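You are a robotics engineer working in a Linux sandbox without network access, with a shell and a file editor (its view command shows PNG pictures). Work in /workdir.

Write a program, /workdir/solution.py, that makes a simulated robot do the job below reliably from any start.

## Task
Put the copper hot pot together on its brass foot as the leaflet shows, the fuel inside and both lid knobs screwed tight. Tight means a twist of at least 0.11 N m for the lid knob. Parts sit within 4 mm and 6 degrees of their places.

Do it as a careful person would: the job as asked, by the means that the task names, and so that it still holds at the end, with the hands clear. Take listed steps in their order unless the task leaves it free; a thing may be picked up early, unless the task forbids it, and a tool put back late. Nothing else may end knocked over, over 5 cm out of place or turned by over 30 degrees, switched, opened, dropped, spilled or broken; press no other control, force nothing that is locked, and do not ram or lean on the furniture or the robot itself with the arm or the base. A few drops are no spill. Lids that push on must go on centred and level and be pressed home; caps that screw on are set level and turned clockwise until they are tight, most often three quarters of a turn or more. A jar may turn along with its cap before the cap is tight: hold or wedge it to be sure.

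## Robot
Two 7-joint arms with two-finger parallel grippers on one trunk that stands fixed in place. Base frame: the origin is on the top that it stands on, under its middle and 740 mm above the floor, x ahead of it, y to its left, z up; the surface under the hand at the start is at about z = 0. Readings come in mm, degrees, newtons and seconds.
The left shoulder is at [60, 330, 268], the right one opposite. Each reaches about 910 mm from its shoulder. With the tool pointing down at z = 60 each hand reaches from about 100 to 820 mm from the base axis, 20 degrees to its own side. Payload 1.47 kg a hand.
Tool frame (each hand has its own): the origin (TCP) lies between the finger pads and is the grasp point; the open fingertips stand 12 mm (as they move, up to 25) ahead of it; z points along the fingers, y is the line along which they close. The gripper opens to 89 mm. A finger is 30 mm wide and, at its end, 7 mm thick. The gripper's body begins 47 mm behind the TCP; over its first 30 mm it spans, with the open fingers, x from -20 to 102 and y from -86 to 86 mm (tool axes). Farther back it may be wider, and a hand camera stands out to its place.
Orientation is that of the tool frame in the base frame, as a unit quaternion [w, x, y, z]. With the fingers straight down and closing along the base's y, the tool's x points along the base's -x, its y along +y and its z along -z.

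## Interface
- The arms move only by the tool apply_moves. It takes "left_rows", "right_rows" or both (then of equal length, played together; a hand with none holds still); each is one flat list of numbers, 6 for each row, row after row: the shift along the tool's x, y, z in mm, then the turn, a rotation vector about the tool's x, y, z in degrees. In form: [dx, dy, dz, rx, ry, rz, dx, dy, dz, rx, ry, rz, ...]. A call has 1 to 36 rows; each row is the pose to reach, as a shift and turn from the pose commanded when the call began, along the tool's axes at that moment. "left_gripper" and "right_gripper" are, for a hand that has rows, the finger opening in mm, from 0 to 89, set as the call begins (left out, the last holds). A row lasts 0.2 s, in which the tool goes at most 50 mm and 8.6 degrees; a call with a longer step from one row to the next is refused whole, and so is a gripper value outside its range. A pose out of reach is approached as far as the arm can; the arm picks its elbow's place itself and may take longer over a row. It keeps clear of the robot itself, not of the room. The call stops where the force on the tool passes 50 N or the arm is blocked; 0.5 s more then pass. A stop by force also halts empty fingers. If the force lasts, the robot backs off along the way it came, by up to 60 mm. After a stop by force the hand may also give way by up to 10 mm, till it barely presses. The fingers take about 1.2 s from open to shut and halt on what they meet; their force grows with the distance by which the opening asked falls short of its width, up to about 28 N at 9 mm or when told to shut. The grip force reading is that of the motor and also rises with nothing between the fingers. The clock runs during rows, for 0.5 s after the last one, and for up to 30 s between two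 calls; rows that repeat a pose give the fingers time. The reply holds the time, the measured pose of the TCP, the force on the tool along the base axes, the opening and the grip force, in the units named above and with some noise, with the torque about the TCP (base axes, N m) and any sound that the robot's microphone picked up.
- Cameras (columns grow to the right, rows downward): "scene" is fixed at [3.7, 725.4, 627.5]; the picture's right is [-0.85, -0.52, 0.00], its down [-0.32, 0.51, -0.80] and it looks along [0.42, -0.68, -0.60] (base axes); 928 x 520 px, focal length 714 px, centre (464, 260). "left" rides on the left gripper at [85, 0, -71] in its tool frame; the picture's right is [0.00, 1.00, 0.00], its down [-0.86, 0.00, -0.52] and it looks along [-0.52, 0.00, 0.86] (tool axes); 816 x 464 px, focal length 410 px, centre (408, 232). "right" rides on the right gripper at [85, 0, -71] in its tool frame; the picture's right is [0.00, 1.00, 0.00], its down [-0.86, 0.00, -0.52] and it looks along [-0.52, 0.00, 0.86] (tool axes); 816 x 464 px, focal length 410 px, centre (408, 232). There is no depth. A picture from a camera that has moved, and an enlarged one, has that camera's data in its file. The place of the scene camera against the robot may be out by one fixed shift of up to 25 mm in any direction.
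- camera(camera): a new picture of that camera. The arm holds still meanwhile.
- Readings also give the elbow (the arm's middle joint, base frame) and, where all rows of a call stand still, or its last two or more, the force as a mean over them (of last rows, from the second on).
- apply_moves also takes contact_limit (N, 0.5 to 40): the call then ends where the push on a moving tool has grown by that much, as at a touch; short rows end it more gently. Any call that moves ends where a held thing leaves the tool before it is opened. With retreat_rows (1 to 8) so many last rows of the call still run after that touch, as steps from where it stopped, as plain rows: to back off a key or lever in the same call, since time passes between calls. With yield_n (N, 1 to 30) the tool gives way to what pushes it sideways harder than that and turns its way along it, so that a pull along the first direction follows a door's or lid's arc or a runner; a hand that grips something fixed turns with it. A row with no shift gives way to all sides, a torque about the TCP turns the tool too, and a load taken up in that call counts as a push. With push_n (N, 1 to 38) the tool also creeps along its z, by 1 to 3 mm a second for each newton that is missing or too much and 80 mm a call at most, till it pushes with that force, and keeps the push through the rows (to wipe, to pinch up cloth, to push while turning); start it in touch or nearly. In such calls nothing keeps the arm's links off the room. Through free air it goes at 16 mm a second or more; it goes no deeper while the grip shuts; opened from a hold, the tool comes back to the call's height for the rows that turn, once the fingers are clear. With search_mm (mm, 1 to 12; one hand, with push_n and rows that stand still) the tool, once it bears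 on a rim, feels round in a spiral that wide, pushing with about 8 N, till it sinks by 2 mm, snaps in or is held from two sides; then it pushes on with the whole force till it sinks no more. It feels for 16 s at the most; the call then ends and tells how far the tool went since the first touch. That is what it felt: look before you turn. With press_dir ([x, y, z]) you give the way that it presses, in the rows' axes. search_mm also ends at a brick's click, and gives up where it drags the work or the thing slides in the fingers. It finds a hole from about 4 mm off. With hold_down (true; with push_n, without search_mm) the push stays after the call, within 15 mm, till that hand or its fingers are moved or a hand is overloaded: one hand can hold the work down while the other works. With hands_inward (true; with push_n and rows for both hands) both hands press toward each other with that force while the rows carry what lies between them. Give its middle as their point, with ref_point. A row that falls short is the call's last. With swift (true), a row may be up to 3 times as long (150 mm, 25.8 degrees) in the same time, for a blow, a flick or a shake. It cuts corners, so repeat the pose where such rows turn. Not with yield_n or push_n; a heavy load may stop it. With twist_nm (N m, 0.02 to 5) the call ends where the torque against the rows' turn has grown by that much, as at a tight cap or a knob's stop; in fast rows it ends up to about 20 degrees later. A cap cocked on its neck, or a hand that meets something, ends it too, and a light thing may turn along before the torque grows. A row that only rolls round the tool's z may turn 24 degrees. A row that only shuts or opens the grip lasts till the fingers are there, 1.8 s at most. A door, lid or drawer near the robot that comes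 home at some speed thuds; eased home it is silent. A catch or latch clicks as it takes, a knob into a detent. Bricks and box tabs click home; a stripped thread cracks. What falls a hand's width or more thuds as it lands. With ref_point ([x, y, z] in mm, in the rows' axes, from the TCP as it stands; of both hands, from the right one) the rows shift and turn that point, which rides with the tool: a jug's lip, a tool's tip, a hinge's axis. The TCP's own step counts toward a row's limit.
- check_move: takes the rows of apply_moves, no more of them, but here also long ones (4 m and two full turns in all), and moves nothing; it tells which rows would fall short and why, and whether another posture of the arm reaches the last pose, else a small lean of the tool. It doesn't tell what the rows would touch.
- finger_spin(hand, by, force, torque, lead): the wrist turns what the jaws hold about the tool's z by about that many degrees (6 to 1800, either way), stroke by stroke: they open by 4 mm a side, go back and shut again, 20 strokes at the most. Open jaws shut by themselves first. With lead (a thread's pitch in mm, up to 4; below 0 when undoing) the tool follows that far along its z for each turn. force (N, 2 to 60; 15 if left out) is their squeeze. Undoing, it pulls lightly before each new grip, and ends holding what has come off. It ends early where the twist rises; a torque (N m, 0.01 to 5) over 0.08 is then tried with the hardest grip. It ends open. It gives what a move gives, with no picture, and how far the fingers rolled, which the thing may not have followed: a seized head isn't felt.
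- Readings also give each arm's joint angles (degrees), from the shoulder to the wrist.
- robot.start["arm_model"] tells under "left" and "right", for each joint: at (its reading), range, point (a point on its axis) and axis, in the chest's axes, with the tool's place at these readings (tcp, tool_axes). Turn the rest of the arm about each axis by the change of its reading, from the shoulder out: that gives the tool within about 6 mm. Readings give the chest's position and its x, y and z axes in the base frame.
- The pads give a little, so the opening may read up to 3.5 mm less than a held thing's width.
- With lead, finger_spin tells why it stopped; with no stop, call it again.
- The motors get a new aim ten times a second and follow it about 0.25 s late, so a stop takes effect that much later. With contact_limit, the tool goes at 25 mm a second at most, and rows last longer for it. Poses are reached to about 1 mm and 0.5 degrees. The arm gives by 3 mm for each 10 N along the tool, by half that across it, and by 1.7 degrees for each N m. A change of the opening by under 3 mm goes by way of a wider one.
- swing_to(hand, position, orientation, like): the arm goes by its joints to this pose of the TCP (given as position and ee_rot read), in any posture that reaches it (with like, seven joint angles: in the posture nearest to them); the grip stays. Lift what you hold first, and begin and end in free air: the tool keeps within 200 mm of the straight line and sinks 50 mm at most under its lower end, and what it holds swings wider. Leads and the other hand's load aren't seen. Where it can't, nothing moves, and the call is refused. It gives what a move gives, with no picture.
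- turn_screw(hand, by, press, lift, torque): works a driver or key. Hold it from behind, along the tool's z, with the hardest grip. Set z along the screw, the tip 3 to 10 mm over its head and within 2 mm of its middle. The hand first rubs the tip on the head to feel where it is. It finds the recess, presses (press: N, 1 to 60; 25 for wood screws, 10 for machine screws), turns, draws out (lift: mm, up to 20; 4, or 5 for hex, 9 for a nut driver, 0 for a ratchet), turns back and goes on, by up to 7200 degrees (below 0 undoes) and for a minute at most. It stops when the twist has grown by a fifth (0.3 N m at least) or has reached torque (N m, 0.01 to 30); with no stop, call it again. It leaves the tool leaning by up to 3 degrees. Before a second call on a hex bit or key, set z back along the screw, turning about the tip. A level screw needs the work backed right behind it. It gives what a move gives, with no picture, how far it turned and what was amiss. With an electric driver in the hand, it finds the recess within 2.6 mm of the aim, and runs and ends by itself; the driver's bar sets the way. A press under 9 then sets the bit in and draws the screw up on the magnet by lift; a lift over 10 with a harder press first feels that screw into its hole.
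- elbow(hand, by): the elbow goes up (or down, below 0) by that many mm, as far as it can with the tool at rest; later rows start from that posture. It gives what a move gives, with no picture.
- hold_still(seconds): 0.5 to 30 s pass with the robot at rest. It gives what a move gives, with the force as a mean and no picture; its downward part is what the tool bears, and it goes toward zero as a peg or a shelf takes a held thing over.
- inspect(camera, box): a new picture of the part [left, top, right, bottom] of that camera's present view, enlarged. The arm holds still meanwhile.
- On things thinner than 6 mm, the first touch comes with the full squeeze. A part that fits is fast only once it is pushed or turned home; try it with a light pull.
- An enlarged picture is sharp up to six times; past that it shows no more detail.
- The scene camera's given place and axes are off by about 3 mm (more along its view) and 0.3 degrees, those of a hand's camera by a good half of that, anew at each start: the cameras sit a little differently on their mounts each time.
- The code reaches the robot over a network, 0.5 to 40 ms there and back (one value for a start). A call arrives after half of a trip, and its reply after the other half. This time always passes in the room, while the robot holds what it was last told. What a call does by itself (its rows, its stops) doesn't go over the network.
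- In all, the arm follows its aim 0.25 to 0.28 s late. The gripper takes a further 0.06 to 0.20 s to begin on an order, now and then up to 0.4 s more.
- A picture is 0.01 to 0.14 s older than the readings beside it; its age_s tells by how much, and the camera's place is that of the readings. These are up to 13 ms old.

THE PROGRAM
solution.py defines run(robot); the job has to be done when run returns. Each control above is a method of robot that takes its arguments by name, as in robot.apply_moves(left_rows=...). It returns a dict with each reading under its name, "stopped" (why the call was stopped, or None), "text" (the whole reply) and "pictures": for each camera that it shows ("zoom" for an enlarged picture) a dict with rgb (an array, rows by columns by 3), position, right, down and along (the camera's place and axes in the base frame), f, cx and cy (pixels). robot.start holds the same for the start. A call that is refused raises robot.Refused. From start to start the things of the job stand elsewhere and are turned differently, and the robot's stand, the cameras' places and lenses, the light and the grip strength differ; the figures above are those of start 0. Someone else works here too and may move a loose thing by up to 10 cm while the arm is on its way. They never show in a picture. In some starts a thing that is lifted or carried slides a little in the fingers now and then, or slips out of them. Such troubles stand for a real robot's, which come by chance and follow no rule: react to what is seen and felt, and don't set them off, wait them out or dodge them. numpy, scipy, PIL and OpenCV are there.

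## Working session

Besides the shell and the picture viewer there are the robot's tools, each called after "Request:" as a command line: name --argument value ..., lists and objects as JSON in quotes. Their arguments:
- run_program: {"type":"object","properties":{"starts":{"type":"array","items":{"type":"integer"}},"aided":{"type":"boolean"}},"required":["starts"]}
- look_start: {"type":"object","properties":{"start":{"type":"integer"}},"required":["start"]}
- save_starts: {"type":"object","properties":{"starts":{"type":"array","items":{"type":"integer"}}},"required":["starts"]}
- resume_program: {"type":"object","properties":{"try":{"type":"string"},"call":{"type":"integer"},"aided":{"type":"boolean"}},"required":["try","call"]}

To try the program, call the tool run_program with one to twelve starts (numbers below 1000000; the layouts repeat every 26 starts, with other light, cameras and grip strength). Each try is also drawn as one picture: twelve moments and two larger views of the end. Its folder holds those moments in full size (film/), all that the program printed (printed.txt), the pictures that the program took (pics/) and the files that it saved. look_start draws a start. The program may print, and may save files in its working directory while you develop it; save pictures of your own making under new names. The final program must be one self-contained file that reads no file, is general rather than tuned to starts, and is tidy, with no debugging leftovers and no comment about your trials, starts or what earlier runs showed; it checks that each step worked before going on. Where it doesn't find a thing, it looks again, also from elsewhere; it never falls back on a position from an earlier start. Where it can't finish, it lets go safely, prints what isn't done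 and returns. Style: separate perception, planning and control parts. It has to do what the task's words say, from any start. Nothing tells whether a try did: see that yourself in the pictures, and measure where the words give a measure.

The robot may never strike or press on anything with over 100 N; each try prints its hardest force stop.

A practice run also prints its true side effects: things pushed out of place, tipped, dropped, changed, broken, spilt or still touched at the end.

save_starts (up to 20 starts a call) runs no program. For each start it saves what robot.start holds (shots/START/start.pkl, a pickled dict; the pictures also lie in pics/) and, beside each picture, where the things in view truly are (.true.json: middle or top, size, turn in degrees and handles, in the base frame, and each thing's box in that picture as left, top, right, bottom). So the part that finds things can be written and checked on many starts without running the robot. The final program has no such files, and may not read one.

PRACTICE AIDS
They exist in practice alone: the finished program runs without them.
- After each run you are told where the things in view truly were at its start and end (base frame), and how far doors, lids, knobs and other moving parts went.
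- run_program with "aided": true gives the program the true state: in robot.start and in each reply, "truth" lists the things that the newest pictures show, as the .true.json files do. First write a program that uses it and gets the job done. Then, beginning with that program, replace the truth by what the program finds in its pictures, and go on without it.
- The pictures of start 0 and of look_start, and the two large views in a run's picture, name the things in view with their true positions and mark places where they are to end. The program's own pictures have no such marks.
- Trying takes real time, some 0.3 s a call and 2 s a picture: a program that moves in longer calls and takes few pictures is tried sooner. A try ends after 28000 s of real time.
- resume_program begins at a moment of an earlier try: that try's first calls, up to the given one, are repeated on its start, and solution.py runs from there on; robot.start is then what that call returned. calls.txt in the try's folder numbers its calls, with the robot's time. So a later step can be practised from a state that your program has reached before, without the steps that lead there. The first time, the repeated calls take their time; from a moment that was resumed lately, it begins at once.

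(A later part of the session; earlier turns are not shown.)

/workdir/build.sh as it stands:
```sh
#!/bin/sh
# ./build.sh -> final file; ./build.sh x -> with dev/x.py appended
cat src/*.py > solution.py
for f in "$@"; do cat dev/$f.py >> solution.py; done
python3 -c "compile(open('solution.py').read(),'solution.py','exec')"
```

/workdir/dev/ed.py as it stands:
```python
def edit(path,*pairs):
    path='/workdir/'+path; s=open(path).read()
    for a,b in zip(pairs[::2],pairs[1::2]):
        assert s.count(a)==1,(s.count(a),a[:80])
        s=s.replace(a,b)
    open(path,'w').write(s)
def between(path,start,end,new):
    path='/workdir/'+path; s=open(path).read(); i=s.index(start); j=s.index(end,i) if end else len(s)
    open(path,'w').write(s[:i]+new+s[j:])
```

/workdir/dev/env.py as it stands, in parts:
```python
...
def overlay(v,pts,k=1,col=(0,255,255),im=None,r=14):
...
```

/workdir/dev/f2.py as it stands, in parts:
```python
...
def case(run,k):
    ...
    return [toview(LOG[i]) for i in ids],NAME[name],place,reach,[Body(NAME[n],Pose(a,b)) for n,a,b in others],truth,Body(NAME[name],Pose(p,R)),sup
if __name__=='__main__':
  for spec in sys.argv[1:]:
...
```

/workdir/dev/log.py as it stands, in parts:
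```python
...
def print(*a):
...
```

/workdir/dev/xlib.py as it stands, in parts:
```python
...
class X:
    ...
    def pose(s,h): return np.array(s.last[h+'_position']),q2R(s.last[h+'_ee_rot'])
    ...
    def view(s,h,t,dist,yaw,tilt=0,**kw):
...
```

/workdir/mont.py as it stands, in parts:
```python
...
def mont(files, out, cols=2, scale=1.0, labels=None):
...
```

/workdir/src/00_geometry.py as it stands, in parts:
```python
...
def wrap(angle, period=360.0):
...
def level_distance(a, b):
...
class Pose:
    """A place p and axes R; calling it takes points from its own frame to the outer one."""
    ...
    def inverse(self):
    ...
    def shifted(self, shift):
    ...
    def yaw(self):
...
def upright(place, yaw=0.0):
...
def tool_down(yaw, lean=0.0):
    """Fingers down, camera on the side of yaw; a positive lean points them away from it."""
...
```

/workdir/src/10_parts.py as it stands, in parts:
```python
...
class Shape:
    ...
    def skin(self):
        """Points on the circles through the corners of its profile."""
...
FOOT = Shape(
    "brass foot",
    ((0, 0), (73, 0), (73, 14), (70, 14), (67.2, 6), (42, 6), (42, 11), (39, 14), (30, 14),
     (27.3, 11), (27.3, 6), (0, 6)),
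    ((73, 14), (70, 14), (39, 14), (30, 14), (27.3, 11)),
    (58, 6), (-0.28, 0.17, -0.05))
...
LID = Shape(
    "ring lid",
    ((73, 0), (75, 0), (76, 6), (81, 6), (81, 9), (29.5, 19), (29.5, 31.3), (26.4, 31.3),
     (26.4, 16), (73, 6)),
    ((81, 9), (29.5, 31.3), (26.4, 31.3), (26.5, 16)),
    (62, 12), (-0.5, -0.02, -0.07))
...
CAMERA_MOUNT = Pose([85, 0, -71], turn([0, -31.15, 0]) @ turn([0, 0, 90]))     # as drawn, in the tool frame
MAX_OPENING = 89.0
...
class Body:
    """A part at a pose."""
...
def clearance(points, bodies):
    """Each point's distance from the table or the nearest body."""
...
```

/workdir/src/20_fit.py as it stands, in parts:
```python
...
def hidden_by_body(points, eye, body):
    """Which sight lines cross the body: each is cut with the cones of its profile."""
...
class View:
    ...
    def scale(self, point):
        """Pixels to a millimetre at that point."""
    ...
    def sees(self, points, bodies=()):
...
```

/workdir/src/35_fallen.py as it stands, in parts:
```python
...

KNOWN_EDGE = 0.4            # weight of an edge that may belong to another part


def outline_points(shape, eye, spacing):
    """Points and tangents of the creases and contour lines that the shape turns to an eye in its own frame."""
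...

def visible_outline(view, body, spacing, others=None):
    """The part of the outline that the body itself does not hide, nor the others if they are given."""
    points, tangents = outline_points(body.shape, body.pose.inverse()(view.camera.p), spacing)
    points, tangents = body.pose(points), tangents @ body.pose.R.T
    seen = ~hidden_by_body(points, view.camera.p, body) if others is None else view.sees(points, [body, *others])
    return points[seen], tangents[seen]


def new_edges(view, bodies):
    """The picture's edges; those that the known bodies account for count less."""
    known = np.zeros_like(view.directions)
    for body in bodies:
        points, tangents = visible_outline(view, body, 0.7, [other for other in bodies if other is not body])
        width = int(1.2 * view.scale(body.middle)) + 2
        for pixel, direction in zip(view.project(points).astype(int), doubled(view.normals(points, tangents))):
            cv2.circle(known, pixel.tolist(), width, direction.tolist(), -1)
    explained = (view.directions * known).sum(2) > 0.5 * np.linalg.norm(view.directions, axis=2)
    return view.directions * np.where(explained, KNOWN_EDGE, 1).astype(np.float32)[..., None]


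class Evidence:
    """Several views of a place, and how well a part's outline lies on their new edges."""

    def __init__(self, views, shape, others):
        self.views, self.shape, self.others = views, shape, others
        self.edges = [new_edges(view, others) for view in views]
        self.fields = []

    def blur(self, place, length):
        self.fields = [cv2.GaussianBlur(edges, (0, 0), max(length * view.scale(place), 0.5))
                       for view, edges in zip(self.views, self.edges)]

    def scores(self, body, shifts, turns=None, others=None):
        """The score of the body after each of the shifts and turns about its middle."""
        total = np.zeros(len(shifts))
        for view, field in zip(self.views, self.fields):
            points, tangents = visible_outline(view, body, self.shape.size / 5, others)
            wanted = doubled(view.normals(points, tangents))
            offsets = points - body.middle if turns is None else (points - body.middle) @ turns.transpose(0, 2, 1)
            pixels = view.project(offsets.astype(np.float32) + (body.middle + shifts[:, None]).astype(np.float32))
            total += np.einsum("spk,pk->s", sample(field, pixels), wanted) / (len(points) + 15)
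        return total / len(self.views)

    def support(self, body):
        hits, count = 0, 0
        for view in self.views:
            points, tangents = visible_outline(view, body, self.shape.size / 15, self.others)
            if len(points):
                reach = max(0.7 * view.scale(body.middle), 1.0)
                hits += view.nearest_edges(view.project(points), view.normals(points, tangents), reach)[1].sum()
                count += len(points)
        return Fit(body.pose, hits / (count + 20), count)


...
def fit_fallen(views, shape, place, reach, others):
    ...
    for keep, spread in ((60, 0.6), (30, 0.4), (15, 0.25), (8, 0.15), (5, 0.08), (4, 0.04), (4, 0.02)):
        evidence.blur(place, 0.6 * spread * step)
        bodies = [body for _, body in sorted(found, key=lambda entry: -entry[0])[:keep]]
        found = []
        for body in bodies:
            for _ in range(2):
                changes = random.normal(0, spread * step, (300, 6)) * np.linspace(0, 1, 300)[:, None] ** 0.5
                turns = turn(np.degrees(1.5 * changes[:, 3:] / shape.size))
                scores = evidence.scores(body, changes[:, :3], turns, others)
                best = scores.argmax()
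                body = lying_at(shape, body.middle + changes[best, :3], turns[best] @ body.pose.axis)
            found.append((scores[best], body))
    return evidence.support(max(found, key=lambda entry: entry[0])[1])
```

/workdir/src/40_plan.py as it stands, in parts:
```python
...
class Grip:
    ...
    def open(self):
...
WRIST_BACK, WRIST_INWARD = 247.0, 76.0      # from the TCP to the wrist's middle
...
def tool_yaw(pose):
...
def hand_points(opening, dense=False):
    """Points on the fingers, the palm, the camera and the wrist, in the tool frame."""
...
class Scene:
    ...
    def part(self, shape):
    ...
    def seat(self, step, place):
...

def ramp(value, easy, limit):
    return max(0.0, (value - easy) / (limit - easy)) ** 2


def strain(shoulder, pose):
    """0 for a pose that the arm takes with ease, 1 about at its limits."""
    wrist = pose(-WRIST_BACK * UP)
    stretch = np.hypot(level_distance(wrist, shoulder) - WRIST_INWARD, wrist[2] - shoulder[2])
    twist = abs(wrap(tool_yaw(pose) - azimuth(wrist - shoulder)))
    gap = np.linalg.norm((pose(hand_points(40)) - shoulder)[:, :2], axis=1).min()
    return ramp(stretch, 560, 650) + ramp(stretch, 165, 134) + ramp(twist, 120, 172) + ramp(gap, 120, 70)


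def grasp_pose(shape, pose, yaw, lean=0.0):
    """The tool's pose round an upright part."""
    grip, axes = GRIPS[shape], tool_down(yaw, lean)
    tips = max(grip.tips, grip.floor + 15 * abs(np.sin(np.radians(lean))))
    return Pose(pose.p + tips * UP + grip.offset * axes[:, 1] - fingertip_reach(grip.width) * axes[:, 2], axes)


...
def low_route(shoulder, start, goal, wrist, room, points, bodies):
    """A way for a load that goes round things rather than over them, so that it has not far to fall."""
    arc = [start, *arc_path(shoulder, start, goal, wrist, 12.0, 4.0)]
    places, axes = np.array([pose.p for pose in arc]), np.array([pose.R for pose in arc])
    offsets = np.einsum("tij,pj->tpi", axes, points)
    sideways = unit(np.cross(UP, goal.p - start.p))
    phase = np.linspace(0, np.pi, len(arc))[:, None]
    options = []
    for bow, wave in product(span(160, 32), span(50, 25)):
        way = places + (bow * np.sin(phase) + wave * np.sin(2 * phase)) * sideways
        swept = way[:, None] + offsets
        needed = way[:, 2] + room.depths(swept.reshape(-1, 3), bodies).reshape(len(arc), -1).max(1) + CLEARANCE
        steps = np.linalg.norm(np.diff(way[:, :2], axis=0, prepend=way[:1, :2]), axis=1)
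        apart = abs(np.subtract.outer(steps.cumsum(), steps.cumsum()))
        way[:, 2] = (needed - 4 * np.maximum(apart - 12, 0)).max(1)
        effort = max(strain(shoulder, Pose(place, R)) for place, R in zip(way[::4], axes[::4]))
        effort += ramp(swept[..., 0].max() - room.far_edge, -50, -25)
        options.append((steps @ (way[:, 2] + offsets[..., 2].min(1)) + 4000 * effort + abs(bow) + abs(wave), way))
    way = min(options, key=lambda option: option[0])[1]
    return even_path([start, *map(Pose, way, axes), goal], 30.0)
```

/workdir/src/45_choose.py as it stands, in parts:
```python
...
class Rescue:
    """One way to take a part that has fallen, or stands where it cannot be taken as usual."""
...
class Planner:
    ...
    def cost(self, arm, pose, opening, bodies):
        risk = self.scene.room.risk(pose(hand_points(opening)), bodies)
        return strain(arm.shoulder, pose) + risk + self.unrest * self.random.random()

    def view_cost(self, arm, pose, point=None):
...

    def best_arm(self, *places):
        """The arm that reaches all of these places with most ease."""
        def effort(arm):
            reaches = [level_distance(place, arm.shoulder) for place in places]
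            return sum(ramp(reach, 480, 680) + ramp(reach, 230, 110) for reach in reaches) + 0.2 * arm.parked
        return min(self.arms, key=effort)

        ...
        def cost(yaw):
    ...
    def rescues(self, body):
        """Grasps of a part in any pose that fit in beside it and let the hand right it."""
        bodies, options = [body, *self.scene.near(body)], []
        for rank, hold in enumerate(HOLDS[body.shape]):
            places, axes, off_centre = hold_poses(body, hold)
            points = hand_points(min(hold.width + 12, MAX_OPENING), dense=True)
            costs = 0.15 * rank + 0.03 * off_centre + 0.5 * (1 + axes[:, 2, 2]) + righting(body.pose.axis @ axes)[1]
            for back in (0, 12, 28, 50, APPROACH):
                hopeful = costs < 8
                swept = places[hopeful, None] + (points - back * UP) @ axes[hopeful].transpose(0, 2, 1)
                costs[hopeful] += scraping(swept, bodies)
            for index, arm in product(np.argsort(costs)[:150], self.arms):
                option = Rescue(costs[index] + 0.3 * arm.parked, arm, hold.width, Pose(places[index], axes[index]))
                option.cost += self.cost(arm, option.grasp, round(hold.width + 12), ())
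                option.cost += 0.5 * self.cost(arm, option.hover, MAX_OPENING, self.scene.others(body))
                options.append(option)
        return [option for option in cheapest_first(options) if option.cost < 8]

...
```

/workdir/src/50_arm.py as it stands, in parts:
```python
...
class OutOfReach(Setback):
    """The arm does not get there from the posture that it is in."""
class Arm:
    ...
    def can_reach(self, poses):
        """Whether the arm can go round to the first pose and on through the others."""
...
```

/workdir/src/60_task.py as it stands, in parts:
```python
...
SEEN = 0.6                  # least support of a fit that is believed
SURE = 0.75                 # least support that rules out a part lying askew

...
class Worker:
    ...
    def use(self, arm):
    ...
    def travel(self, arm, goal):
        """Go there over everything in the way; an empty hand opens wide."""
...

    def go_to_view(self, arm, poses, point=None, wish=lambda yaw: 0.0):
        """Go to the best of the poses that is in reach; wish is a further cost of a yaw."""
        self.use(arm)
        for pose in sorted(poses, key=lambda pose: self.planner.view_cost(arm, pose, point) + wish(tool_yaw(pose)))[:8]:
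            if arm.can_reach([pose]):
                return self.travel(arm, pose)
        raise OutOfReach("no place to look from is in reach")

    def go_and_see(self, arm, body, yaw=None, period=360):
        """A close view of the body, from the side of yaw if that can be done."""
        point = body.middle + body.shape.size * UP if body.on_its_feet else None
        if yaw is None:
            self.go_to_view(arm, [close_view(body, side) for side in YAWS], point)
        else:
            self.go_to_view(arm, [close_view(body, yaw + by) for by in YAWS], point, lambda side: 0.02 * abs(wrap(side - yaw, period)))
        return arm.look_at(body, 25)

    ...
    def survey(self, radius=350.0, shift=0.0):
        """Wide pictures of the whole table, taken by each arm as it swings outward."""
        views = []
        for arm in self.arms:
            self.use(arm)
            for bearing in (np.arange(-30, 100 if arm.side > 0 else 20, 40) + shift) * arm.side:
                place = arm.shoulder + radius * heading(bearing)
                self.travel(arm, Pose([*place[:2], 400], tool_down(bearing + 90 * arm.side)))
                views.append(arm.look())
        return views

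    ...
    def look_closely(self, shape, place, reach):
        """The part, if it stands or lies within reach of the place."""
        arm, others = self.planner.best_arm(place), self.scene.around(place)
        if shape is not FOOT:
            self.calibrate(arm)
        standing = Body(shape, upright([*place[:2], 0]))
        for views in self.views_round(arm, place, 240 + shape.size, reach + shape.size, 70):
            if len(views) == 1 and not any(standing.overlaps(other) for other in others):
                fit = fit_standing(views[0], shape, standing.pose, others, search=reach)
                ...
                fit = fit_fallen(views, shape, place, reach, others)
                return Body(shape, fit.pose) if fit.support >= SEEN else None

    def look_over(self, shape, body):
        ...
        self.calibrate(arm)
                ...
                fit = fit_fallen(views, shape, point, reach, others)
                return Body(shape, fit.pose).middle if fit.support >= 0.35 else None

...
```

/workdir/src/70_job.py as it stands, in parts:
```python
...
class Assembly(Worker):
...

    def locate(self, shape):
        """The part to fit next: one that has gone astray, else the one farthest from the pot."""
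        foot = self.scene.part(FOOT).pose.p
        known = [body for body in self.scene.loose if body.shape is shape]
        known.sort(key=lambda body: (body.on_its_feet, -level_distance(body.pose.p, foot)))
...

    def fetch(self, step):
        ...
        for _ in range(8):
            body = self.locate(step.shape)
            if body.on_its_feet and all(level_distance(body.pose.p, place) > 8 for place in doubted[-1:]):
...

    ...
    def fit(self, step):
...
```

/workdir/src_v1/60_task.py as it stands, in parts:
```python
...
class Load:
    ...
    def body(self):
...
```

```bash
cd /workdir && cat > dev/f3.py <<'EOF'
__name__='x'; exec(open('/workdir/dev/f2.py').read())
vs,sh,place,reach,others,truth,old,sup=case('020_start107',0)
true=Body(LID,upright([221.5,382,106]))
ev=Evidence(vs,sh,others)
for L in (7,4,2,1,0.3):
    ev.blur(place,L); z=np.zeros((1,3))
    print(L,[f'{ev.scores(b,z,None,o)[0]:.3f}' for b in (true,old) for o in (None,others)])
print(ev.support(true).support,ev.support(true).points,ev.support(old).support,ev.support(old).points)
ims=[overlay(v,visible_outline(v,true,3,others)[0],r=110) for v in vs[:2]]
mont(ims,'v/a.png',2,0.8)
EOF
python3 dev/f3.py; grep -n "def hidden_by_body" -A28 src/20_fit.py; grep -n "def sees" -A14 src/20_fit.py;  grep -n "def nearest_edges" -A16 src/20_fit.py; grep -n "def directions" -B1 -A16 src/20_fit.py
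```

```text
13:def hidden_by_body(points, eye, body):
14-    """Which sight lines cross the body: each is cut with the cones of its profile."""
15-    to_body = body.pose.inverse()
16-    start = to_body(points)
17-    length = np.linalg.norm(to_body(eye) - start, axis=1, keepdims=True)
18-    way = (to_body(eye) - start) / length
19-    r0, z0 = np.array(body.shape.profile, float).T
20-    r1, z1 = np.roll(r0, -1), np.roll(z0, -1)
21-    z1 = np.where(z1 == z0, z1 + 0.01, z1)
22-    slope = (r1 - r0) / (z1 - z0)
23-    radius, growth = r0 + slope * (start[:, 2:] - z0), slope * way[:, 2:]
24-    a = (way[:, :2] ** 2).sum(1, keepdims=True) - growth ** 2
25-    b = (start[:, :2] * way[:, :2]).sum(1, keepdims=True) - radius * growth
26-    c = (start[:, :2] ** 2).sum(1, keepdims=True) - radius ** 2
27-    hidden = np.zeros(len(points), bool)
28-    with np.errstate(invalid="ignore", divide="ignore"):
29-        for sign in (1, -1):
30-            t = (sign * np.sqrt(b * b - a * c) - b) / a
31-            share = (start[:, 2:] + t * way[:, 2:] - z0) / (z1 - z0)
32-            hidden |= ((t > 0.8) & (t < length) & (share >= 0) & (share <= 1)).any(1)
33-    return hidden
34-
35-
36-def hidden_by_boxes(points, eye, boxes):
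37-    way = (eye - points)[:, None] + 1e-9
38-    low, high = ((boxes[:, i] - points[:, None]) / way for i in (0, 1))
39-    enter, leave = np.minimum(low, high).max(2), np.maximum(low, high).min(2)
40-    return ((enter < leave) & (leave > 0) & (enter < 1)).any(1)
41-
74:    def sees(self, points, bodies=()):
75-        pixels = self.project(points)
76-        seen = ((pixels > 4) & (pixels < self.size - 4)).all(1)
77-        to_tool = self.tool.inverse()
78-        seen &= ~hidden_by_boxes(to_tool(points), to_tool(self.camera.p), finger_boxes(self.opening))
79-        for body in bodies:
80-            seen &= ~hidden_by_body(points, self.camera.p, body)
81-        return seen
82-
83-    def normals(self, points, tangents):
84-        along = unit(self.project(points + 0.1 * tangents) - self.project(points))
85-        return np.stack([along[..., 1], -along[..., 0]], -1)
86-
87-    @cached_property
88-    def tones(self):
123:    def nearest_edges(self, pixels, normals, reach):
124-        """The subpixel edge along each normal, and whether there is one."""
125-        steps = np.arange(-reach - 0.25, reach + 0.26, 0.25)
126-        line = pixels[:, None] + steps[:, None] * normals[:, None]
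127-        along_x, along_y = (sample(g, line) for g in self.gradient)
128-        nx, ny = normals[:, None, :1], normals[:, None, 1:]
129-        across = np.linalg.norm(along_x * nx + along_y * ny, axis=2)
130-        askew = np.linalg.norm(along_x * ny - along_y * nx, axis=2)
131-        peak = np.zeros(across.shape, bool)
132-        peak[:, 1:-1] = (across[:, 1:-1] >= across[:, :-2]) & (across[:, 1:-1] > across[:, 2:])
133-        peak &= (across > 0.7 * self.edge_floor) & (askew < 0.5 * across)
134-        merit = peak * np.sqrt(across) * np.exp(-0.5 * (steps / (0.7 * reach)) ** 2)
135-        return pixels + steps[merit.argmax(1)][:, None] * normals, peak.any(1)
136-
137-
138-def rim_points(shape):
139-    """Points and tangents on the shape's rims, in its own frame."""
101-    @cached_property
102:    def directions(self):
103-        return edge_directions(*self.gradient, self.edge_floor)
104-
105-    @cached_property
106-    def tint(self):
107-        """Each pixel's colour against the mat's."""
108-        logs = np.log(cv2.GaussianBlur(self.rgb.astype(np.float32), (0, 0), 1.0) + 4)
109-        tint = cv2.transform(logs, np.array([[-1, 1, 0], [0, 1, -1], [1 / 3, 1 / 3, 1 / 3]]))
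110-        some = tint[::4, ::4].reshape(-1, 3)
111-        mat = np.array([*MAT_CHROMA, np.median(some[:, 2])])
112-        for window in (0.2, 0.12, 0.1):
113-            alike = np.linalg.norm(some[:, :2] - mat[:2], axis=1) < window
114-            if alike.sum() > 200:
115-                mat = np.median(some[alike], 0)
116-        return tint - mat.astype(np.float32)
117-
118-    @cached_propertyTraceback (most recent call last):
  File "/workdir/dev/f3.py", line 1, in <module>
    __name__='x'; exec(open('/workdir/dev/f2.py').read())
                  ~~~~^^^^^^^^^^^^^^^^^^^^^^^^^^^^^^^^^^^
  File "<string>", line 1, in <module>
  File "<string>", line 3, in <module>
  File "/workdir/src/45_choose.py", line 6, in <module>
    @dataclass
     ^^^^^^^^^
    return wrap(cls)
    return _process_class(cls, init, repr, eq, order, unsafe_hash,
                          frozen, match_args, kw_only, slots,
                          weakref_slot)
    and _is_type(type, cls, dataclasses, dataclasses.KW_ONLY,
        ~~~~~~~~^^^^^^^^^^^^^^^^^^^^^^^^^^^^^^^^^^^^^^^^^^^^^
                 _is_kw_only))):
                 ^^^^^^^^^^^^
    ns = sys.modules.get(cls.__module__).__dict__
         ^^^^^^^^^^^^^^^^^^^^^^^^^^^^^^^^^^^^^^^^
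AttributeError: 'NoneType' object has no attribute '__dict__'. Did you mean: '__dir__'?
```

View /workdir/v/a.png

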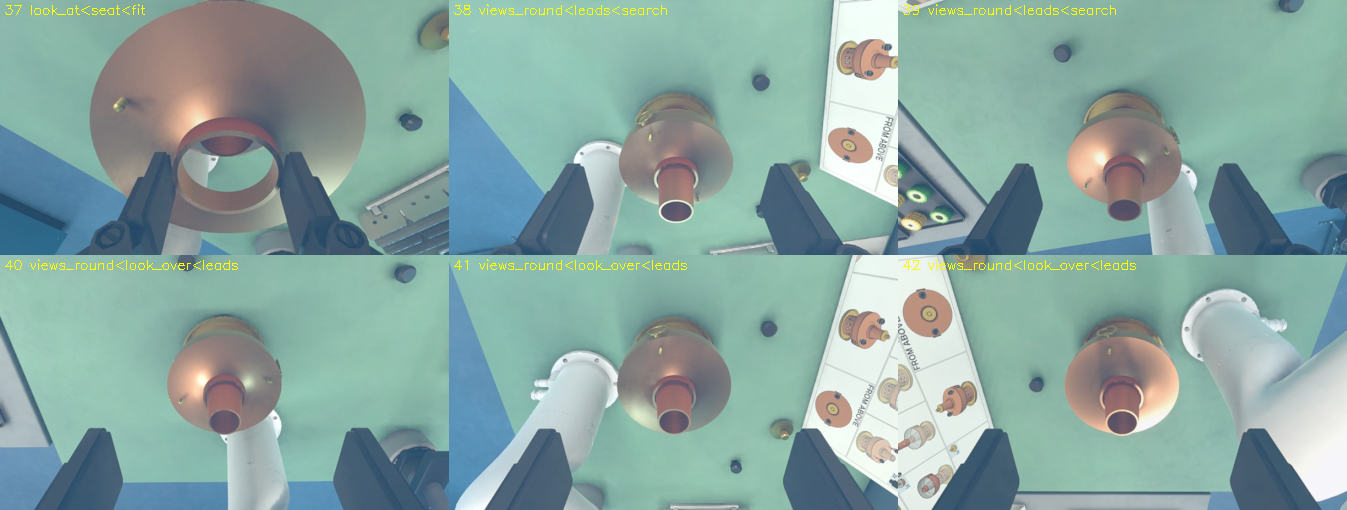

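```bash
cd /workdir && sed -i "s/^if __name__=='__main__':/if len(sys.argv)>1:/" dev/f2.py && sed -i "s/^__name__='x'; //" dev/f3.py && python3 dev/f3.py
```

```text
7 ['0.161', '0.190', '0.121', '0.254']
4 ['0.222', '0.259', '0.145', '0.307']
2 ['0.290', '0.336', '0.166', '0.358']
1 ['0.335', '0.386', '0.177', '0.388']
0.3 ['0.352', '0.406', '0.178', '0.400']
0.6790582403965304 787 0.19373219373219372 331
```

```bash
cd /workdir && cat > /tmp/e5.py <<'EOF'
exec(open('/workdir/dev/ed.py').read())
between('src/35_fallen.py','def visible_outline','def new_edges','''def visible_outline(view, body, spacing, others=None):
    """The part of the outline that the body itself does not hide, nor the others if they are given."""
    points, tangents = outline_points(body.shape, body.pose.inverse()(view.camera.p), spacing)
    points, tangents = body.pose(points), tangents @ body.pose.R.T
    seen = ~hidden_by_body(points, view.camera.p, body)
    points, tangents = points[seen], tangents[seen]
    seen = np.ones(len(points), bool) if others is None else view.sees(points, others)
    return points[seen], tangents[seen], len(points)


''')
edit('src/35_fallen.py',
'points, tangents = visible_outline(view, body, 0.7,','points, tangents, _ = visible_outline(view, body, 0.7,',
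'points, tangents = visible_outline(view, body, self.shape.size / 5,','points, tangents, whole = visible_outline(view, body, self.shape.size / 5,',
'/ (len(points) + 15)','/ ((len(points) + whole) / 2 + 15)',
'points, tangents = visible_outline(view, body, self.shape.size / 15','points, tangents, _ = visible_outline(view, body, self.shape.size / 15',
'''                scores = evidence.scores(body, changes[:, :3], turns, others)
''','''                skins = (body.pose(shape.skin[::3]) - body.middle) @ turns.transpose(0, 2, 1) + body.middle + changes[:, None, :3]
                sunk = np.maximum(-clearance(skins, others).min(1) - 1.5 - spread * step, 0)
                scores = evidence.scores(body, changes[:, :3], turns, others) - 0.03 * sunk
''')
edit('src/60_task.py',
'''SURE = 0.75 ''','''FOUND = 0.48                # the same for a part in any pose, whose outline has fainter edges
SURE = 0.75 ''',
'if fit.support >= SEEN else None','if fit.support >= FOUND else None',
'if fit.support >= 0.35 else None','if fit.support >= 0.7 * FOUND else None')
EOF
python3 /tmp/e5.py; ./build.sh log
(python3 dev/f2.py 020_start107:0,2,1,3 020_start106:0,1 018_start9:0 > /tmp/o1 &  python3 dev/f2.py 018_start2:0,1,4 018_start4:0,1,2 018_start20:0,1,2,3,4,5 > /tmp/o2; wait); cat /tmp/o1 /tmp/o2
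```

```text
start107 0 ng lid old [223. 381.  16.] 8 0.17 new [223. 382. 123.] 2 0.49 t24
start107 2 ng lid old [224. 382. -34.] 175 0.34 new [223. 383. 123.] 1 0.38 t24
start107 1 ng lid old [218. 312.  25.] 108 0.17 new [254. 279. 130.] 138 0.21 t9
start107 3 ng lid old [173. 264. 183.] 108 0.22 new [239. 316.  64.] 24 0.15 t9
start106 0 tablet old [245. 370.  38.] 3 0.75 new [245. 370.  38.] 3 0.74 t22
start106 1 tablet old [245. 370.  37.] 2 0.93 new [245. 370.  37.] 2 0.94 t7
start9 0 r bowl old [310. 383.  39.] 3 0.78 new [310. 383.  39.] 3 0.79 t11
start2 0 d knob old [312. 354.  13.] 180 0.92 new [312. 354.  13.] 180 0.93 t17
start2 1 d knob old [381. 285.  13.] 68 0.86 new [381. 285.  13.] 68 0.86 t7
start2 4 damper old [458. 279.  16.] 125 0.81 new [458. 279.  16.] 125 0.81 t6
start4 0 el cup old [298. 146.  27.] 90 0.91 new [298. 146.  27.] 90 0.91 t6
start4 1  stand old [280. 113.  38.] 12 0.94 new [280. 113.  38.] 12 0.94 t7
start4 2 himney old [381. 118.  23.] 94 0.82 new [381. 118.  23.] 94 0.83 t5
start20 0 ng lid old [276. 219.  16.] 180 0.62 new [276. 219.  16.] 179 0.61 t8
start20 1 ng lid old [276. 220.  14.] 179 0.53 new [276. 220.  16.] 180 0.55 t8
start20 2 ng lid old [276. 220.  16.] 180 0.62 new [276. 219.  16.] 179 0.63 t9
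start20 3 ng lid old [276. 220.  15.] 179 0.57 new [276. 220.  15.] 179 0.56 t9
start20 4 ng lid old [276. 219.  15.] 179 0.65 new [276. 219.  16.] 180 0.65 t8
start20 5 ng lid old [276. 219.  16.] 180 0.64 new [276. 219.  16.] 179 0.62 t9
```

```bash
cd /workdir && cat > /tmp/e6.py <<'EOF'
exec(open('/workdir/dev/ed.py').read())
edit('src/35_fallen.py',
'''def new_edges(view, bodies):
    """The picture's edges; those that the known bodies account for count less."""''','''def known_edges(view, bodies):
    """Which of the picture's edges the known bodies account for."""''',
'''    explained = (view.directions * known).sum(2) > 0.5 * np.linalg.norm(view.directions, axis=2)
    return view.directions * np.where(explained, KNOWN_EDGE, 1).astype(np.float32)[..., None]
''','''    return (view.directions * known).sum(2) > 0.5 * np.linalg.norm(view.directions, axis=2)
''',
'''KNOWN_EDGE = 0.4            # weight of an edge that may belong to another part


''','',
'lies on their new edges','lies on their edges',
'''        self.edges = [new_edges(view, others) for view in views]
''','''        self.known = [known_edges(view, others)[..., None].astype(np.float32) for view in views]
''',
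'''    def blur(self, place, length):
        self.fields = [cv2.GaussianBlur(edges, (0, 0), max(length * view.scale(place), 0.5))
                       for view, edges in zip(self.views, self.edges)]
''','''    def blur(self, place, length):
        """Spread the edges over this length; in a coarse search those of other parts count less."""
        doubt = np.float32(np.interp(length / self.shape.size, (0.01, 0.025), (0, 0.6)))
        self.fields = [cv2.GaussianBlur(view.directions * (1 - doubt * known), (0, 0), max(length * view.scale(place), 0.5))
                       for view, known in zip(self.views, self.known)]
''')
EOF
python3 /tmp/e6.py; ./build.sh log
cat > dev/f3.py <<'EOF'
exec(open('/workdir/dev/f2.py').read())
vs,sh,place,reach,others,truth,old,sup=case('018_start20',4)
ims=[overlay(v,visible_outline(v,old,6,others)[0],r=95) for v in vs[:2]]
mont(ims,'v/a.png',2,1.0)
EOF
python3 dev/f3.py; python3 dev/f2.py 020_start107:0,2 020_start106:0; grep -n "def overlay" -A10 dev/env.py
```

```text
start107 0 ng lid old [223. 381.  16.] 8 0.17 new [222. 383. 121.] 0 0.74 t24
start107 2 ng lid old [224. 382. -34.] 175 0.34 new [222. 382. 122.] 0 0.71 t22
start106 0 tablet old [245. 370.  38.] 3 0.75 new [245. 370.  38.] 3 0.71 t20
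11:def overlay(v,pts,k=1,col=(0,255,255),im=None,r=14):
12-    if im is None: im=cv2.resize(gam(v.rgb),None,fx=k,fy=k,interpolation=cv2.INTER_CUBIC)
13-    for u in v.project(np.asarray(pts).reshape(-1,3)):
14-        if abs(u).max()<5000: cv2.circle(im,tuple(int(x) for x in np.round((u*k-0.5)*16)),r,col,-1,cv2.LINE_AA,4)
15-    return im
16-def crop(im,v,p,k,half):
17-    u=(v.project(p)*k).astype(int); im=cv2.copyMakeBorder(im,2*half,2*half,2*half,2*half,cv2.BORDER_CONSTANT); u+=2*half
18-    return im[u[1]-half:u[1]+half,u[0]-half:u[0]+half]
19-SH={s.name:s for s in (FOOT,CUP,TABLET,STAND,BOWL,CHIMNEY,LID,KNOB,DAMPER)}
```

View /workdir/v/a.png

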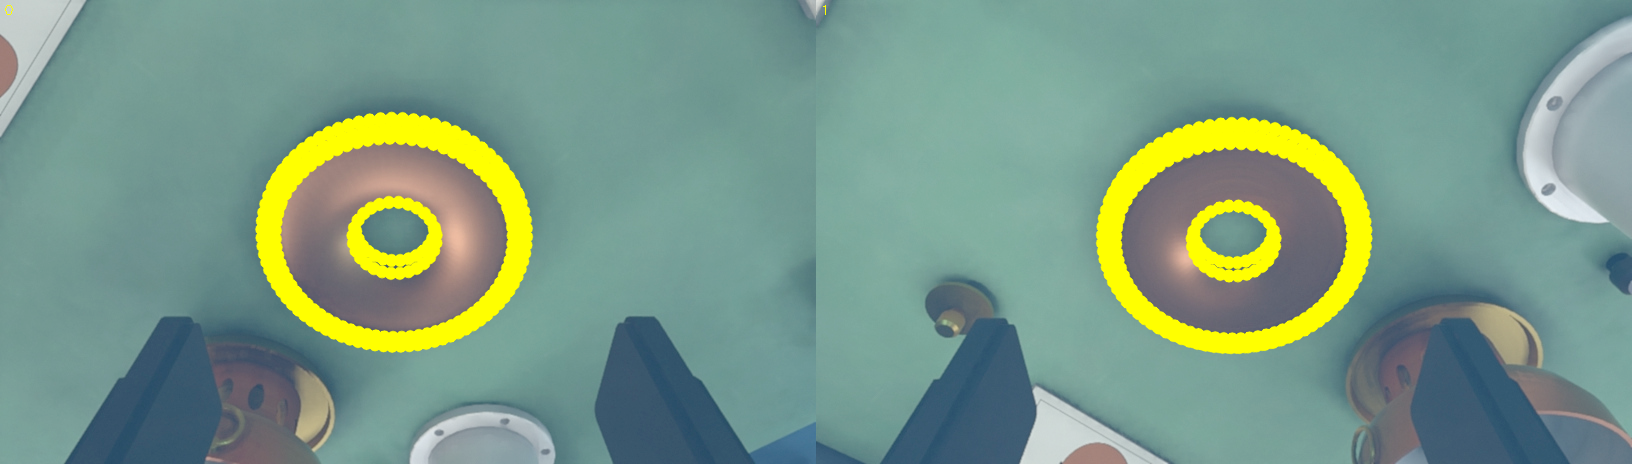

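```bash
cd /workdir && cat > /tmp/e7.py <<'EOF'
exec(open('/workdir/dev/ed.py').read())
between('src/40_plan.py','def ramp','def grasp_pose','''def ramp(value, easy, limit):
    return np.maximum(0.0, (value - easy) / (limit - easy)) ** 2


def strain(shoulder, places, axes):
    """0 for tool poses that the arm takes with ease, 1 about at its limits."""
    x, y, z = (places - WRIST_BACK * axes[..., 2] - shoulder).T
    stretch = np.hypot(np.hypot(x, y) - WRIST_INWARD, z)
    twist = abs(wrap(90 + np.degrees(np.arctan2(axes[..., 1, 1], axes[..., 0, 1]) - np.arctan2(y, x))))
    points = (axes @ hand_points(40).T + (places - shoulder)[..., None])[..., :2, :]
    gap = np.linalg.norm(points, axis=-2).min(-1)
    return ramp(stretch, 560, 650) + ramp(stretch, 165, 134) + ramp(twist, 120, 172) + ramp(gap, 120, 70)


''')
edit('src/40_plan.py',
'max(strain(shoulder, Pose(place, R)) for place, R in zip(way[::4], axes[::4]))','strain(shoulder, way, axes).max()')
edit('src/45_choose.py',
'strain(arm.shoulder, pose) + risk','strain(arm.shoulder, pose.p, pose.R) + risk',
'''            for index, arm in product(np.argsort(costs)[:150], self.arms):
                option = Rescue(costs[index] + 0.3 * arm.parked, arm, hold.width, Pose(places[index], axes[index]))
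                option.cost += self.cost(arm, option.grasp, round(hold.width + 12), ())
                option.cost += 0.5 * self.cost(arm, option.hover, MAX_OPENING, self.scene.others(body))
                options.append(option)
''','''            for arm in self.arms:
                for index in np.argsort(costs + strain(arm.shoulder, places, axes))[:100]:
                    option = Rescue(costs[index] + 0.3 * arm.parked, arm, hold.width, Pose(places[index], axes[index]))
                    option.cost += self.cost(arm, option.grasp, round(hold.width + 12), ())
                    option.cost += 0.5 * self.cost(arm, option.hover, MAX_OPENING, self.scene.others(body))
                    options.append(option)
''')
between('src/60_task.py','    def go_to_view','    def go_and_see','''    def go_to_view(self, arm, poses, point=None, wish=lambda yaw: 0.0):
        """Go to the best of the poses, or of ones farther back, that is in reach; wish is a further cost of a yaw."""
        self.use(arm)
        for pose in self.planner.views(arm, poses, point, wish)[:12]:
            if arm.can_reach([pose]):
                return self.travel(arm, pose)
        raise OutOfReach("no place to look from is in reach")

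''')
edit('src/45_choose.py','''    def best_arm(''','''    def views(self, arm, poses, point, wish):
        options = []
        for pose, back in product(poses, (0, 110, 220)):
            view = pose.shifted(-back * (pose @ CAMERA_MOUNT).axis)
            options.append((self.view_cost(arm, view, point) + wish(tool_yaw(view)) + back / 150, view))
        return [view for _, view in sorted(options, key=lambda option: option[0])]

    def best_arm(''')
edit('src/70_job.py',
'''    def locate(self, shape):
        """The part to fit next: one that has gone astray, else the one farthest from the pot."""
        foot = self.scene.part(FOOT).pose.p
''','''    def locate(self, step):
        """The part to fit next: one that has gone astray, else the one farthest from the pot."""
        shape, foot = step.shape, self.scene.part(FOOT).pose.p
        if self.lost is not None and level_distance(self.lost, self.scene.seat(step, self.lost).p) < 25:
            self.lost = Body(shape, self.scene.seat(step, self.lost)).middle
''','self.locate(step.shape)','self.locate(step)')
EOF
python3 /tmp/e7.py; ./build.sh log; grep -n "ramp(" src/*.py | grep -v "def \|strain" | cut -c1-150; python3 - <<'EOF'
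exec(open('/workdir/dev/env.py').read())
sh=np.array([60,330,268.]); P=Pose([300,400,50],tool_down(30,10)); print(strain(sh,P.p,P.R), strain(sh,np.array([[106,426,50.]]*2),np.array([P.R]*2)))
EOF
```

```text
src/40_plan.py:125:        return float(np.clip(self.depths(points, bodies), 0, 15).sum()) / 60 + ramp(beyond, -50, -25)
src/40_plan.py:186:    return ramp(stretch, 560, 650) + ramp(stretch, 165, 134) + ramp(twist, 120, 172) + ramp(gap, 120, 70)
src/40_plan.py:300:        effort += ramp(swept[..., 0].max() - room.far_edge, -50, -25)
src/45_choose.py:89:            return sum(ramp(reach, 480, 680) + ramp(reach, 230, 110) for reach in reaches) + 0.2 * arm.parked
src/60_task.py:72:                return sum(ramp(abs(wrap(yaw - tool_yaw(view.tool))), apart, 0.5 * apart) for view in views)
0.0 [10.14 10.14]
```

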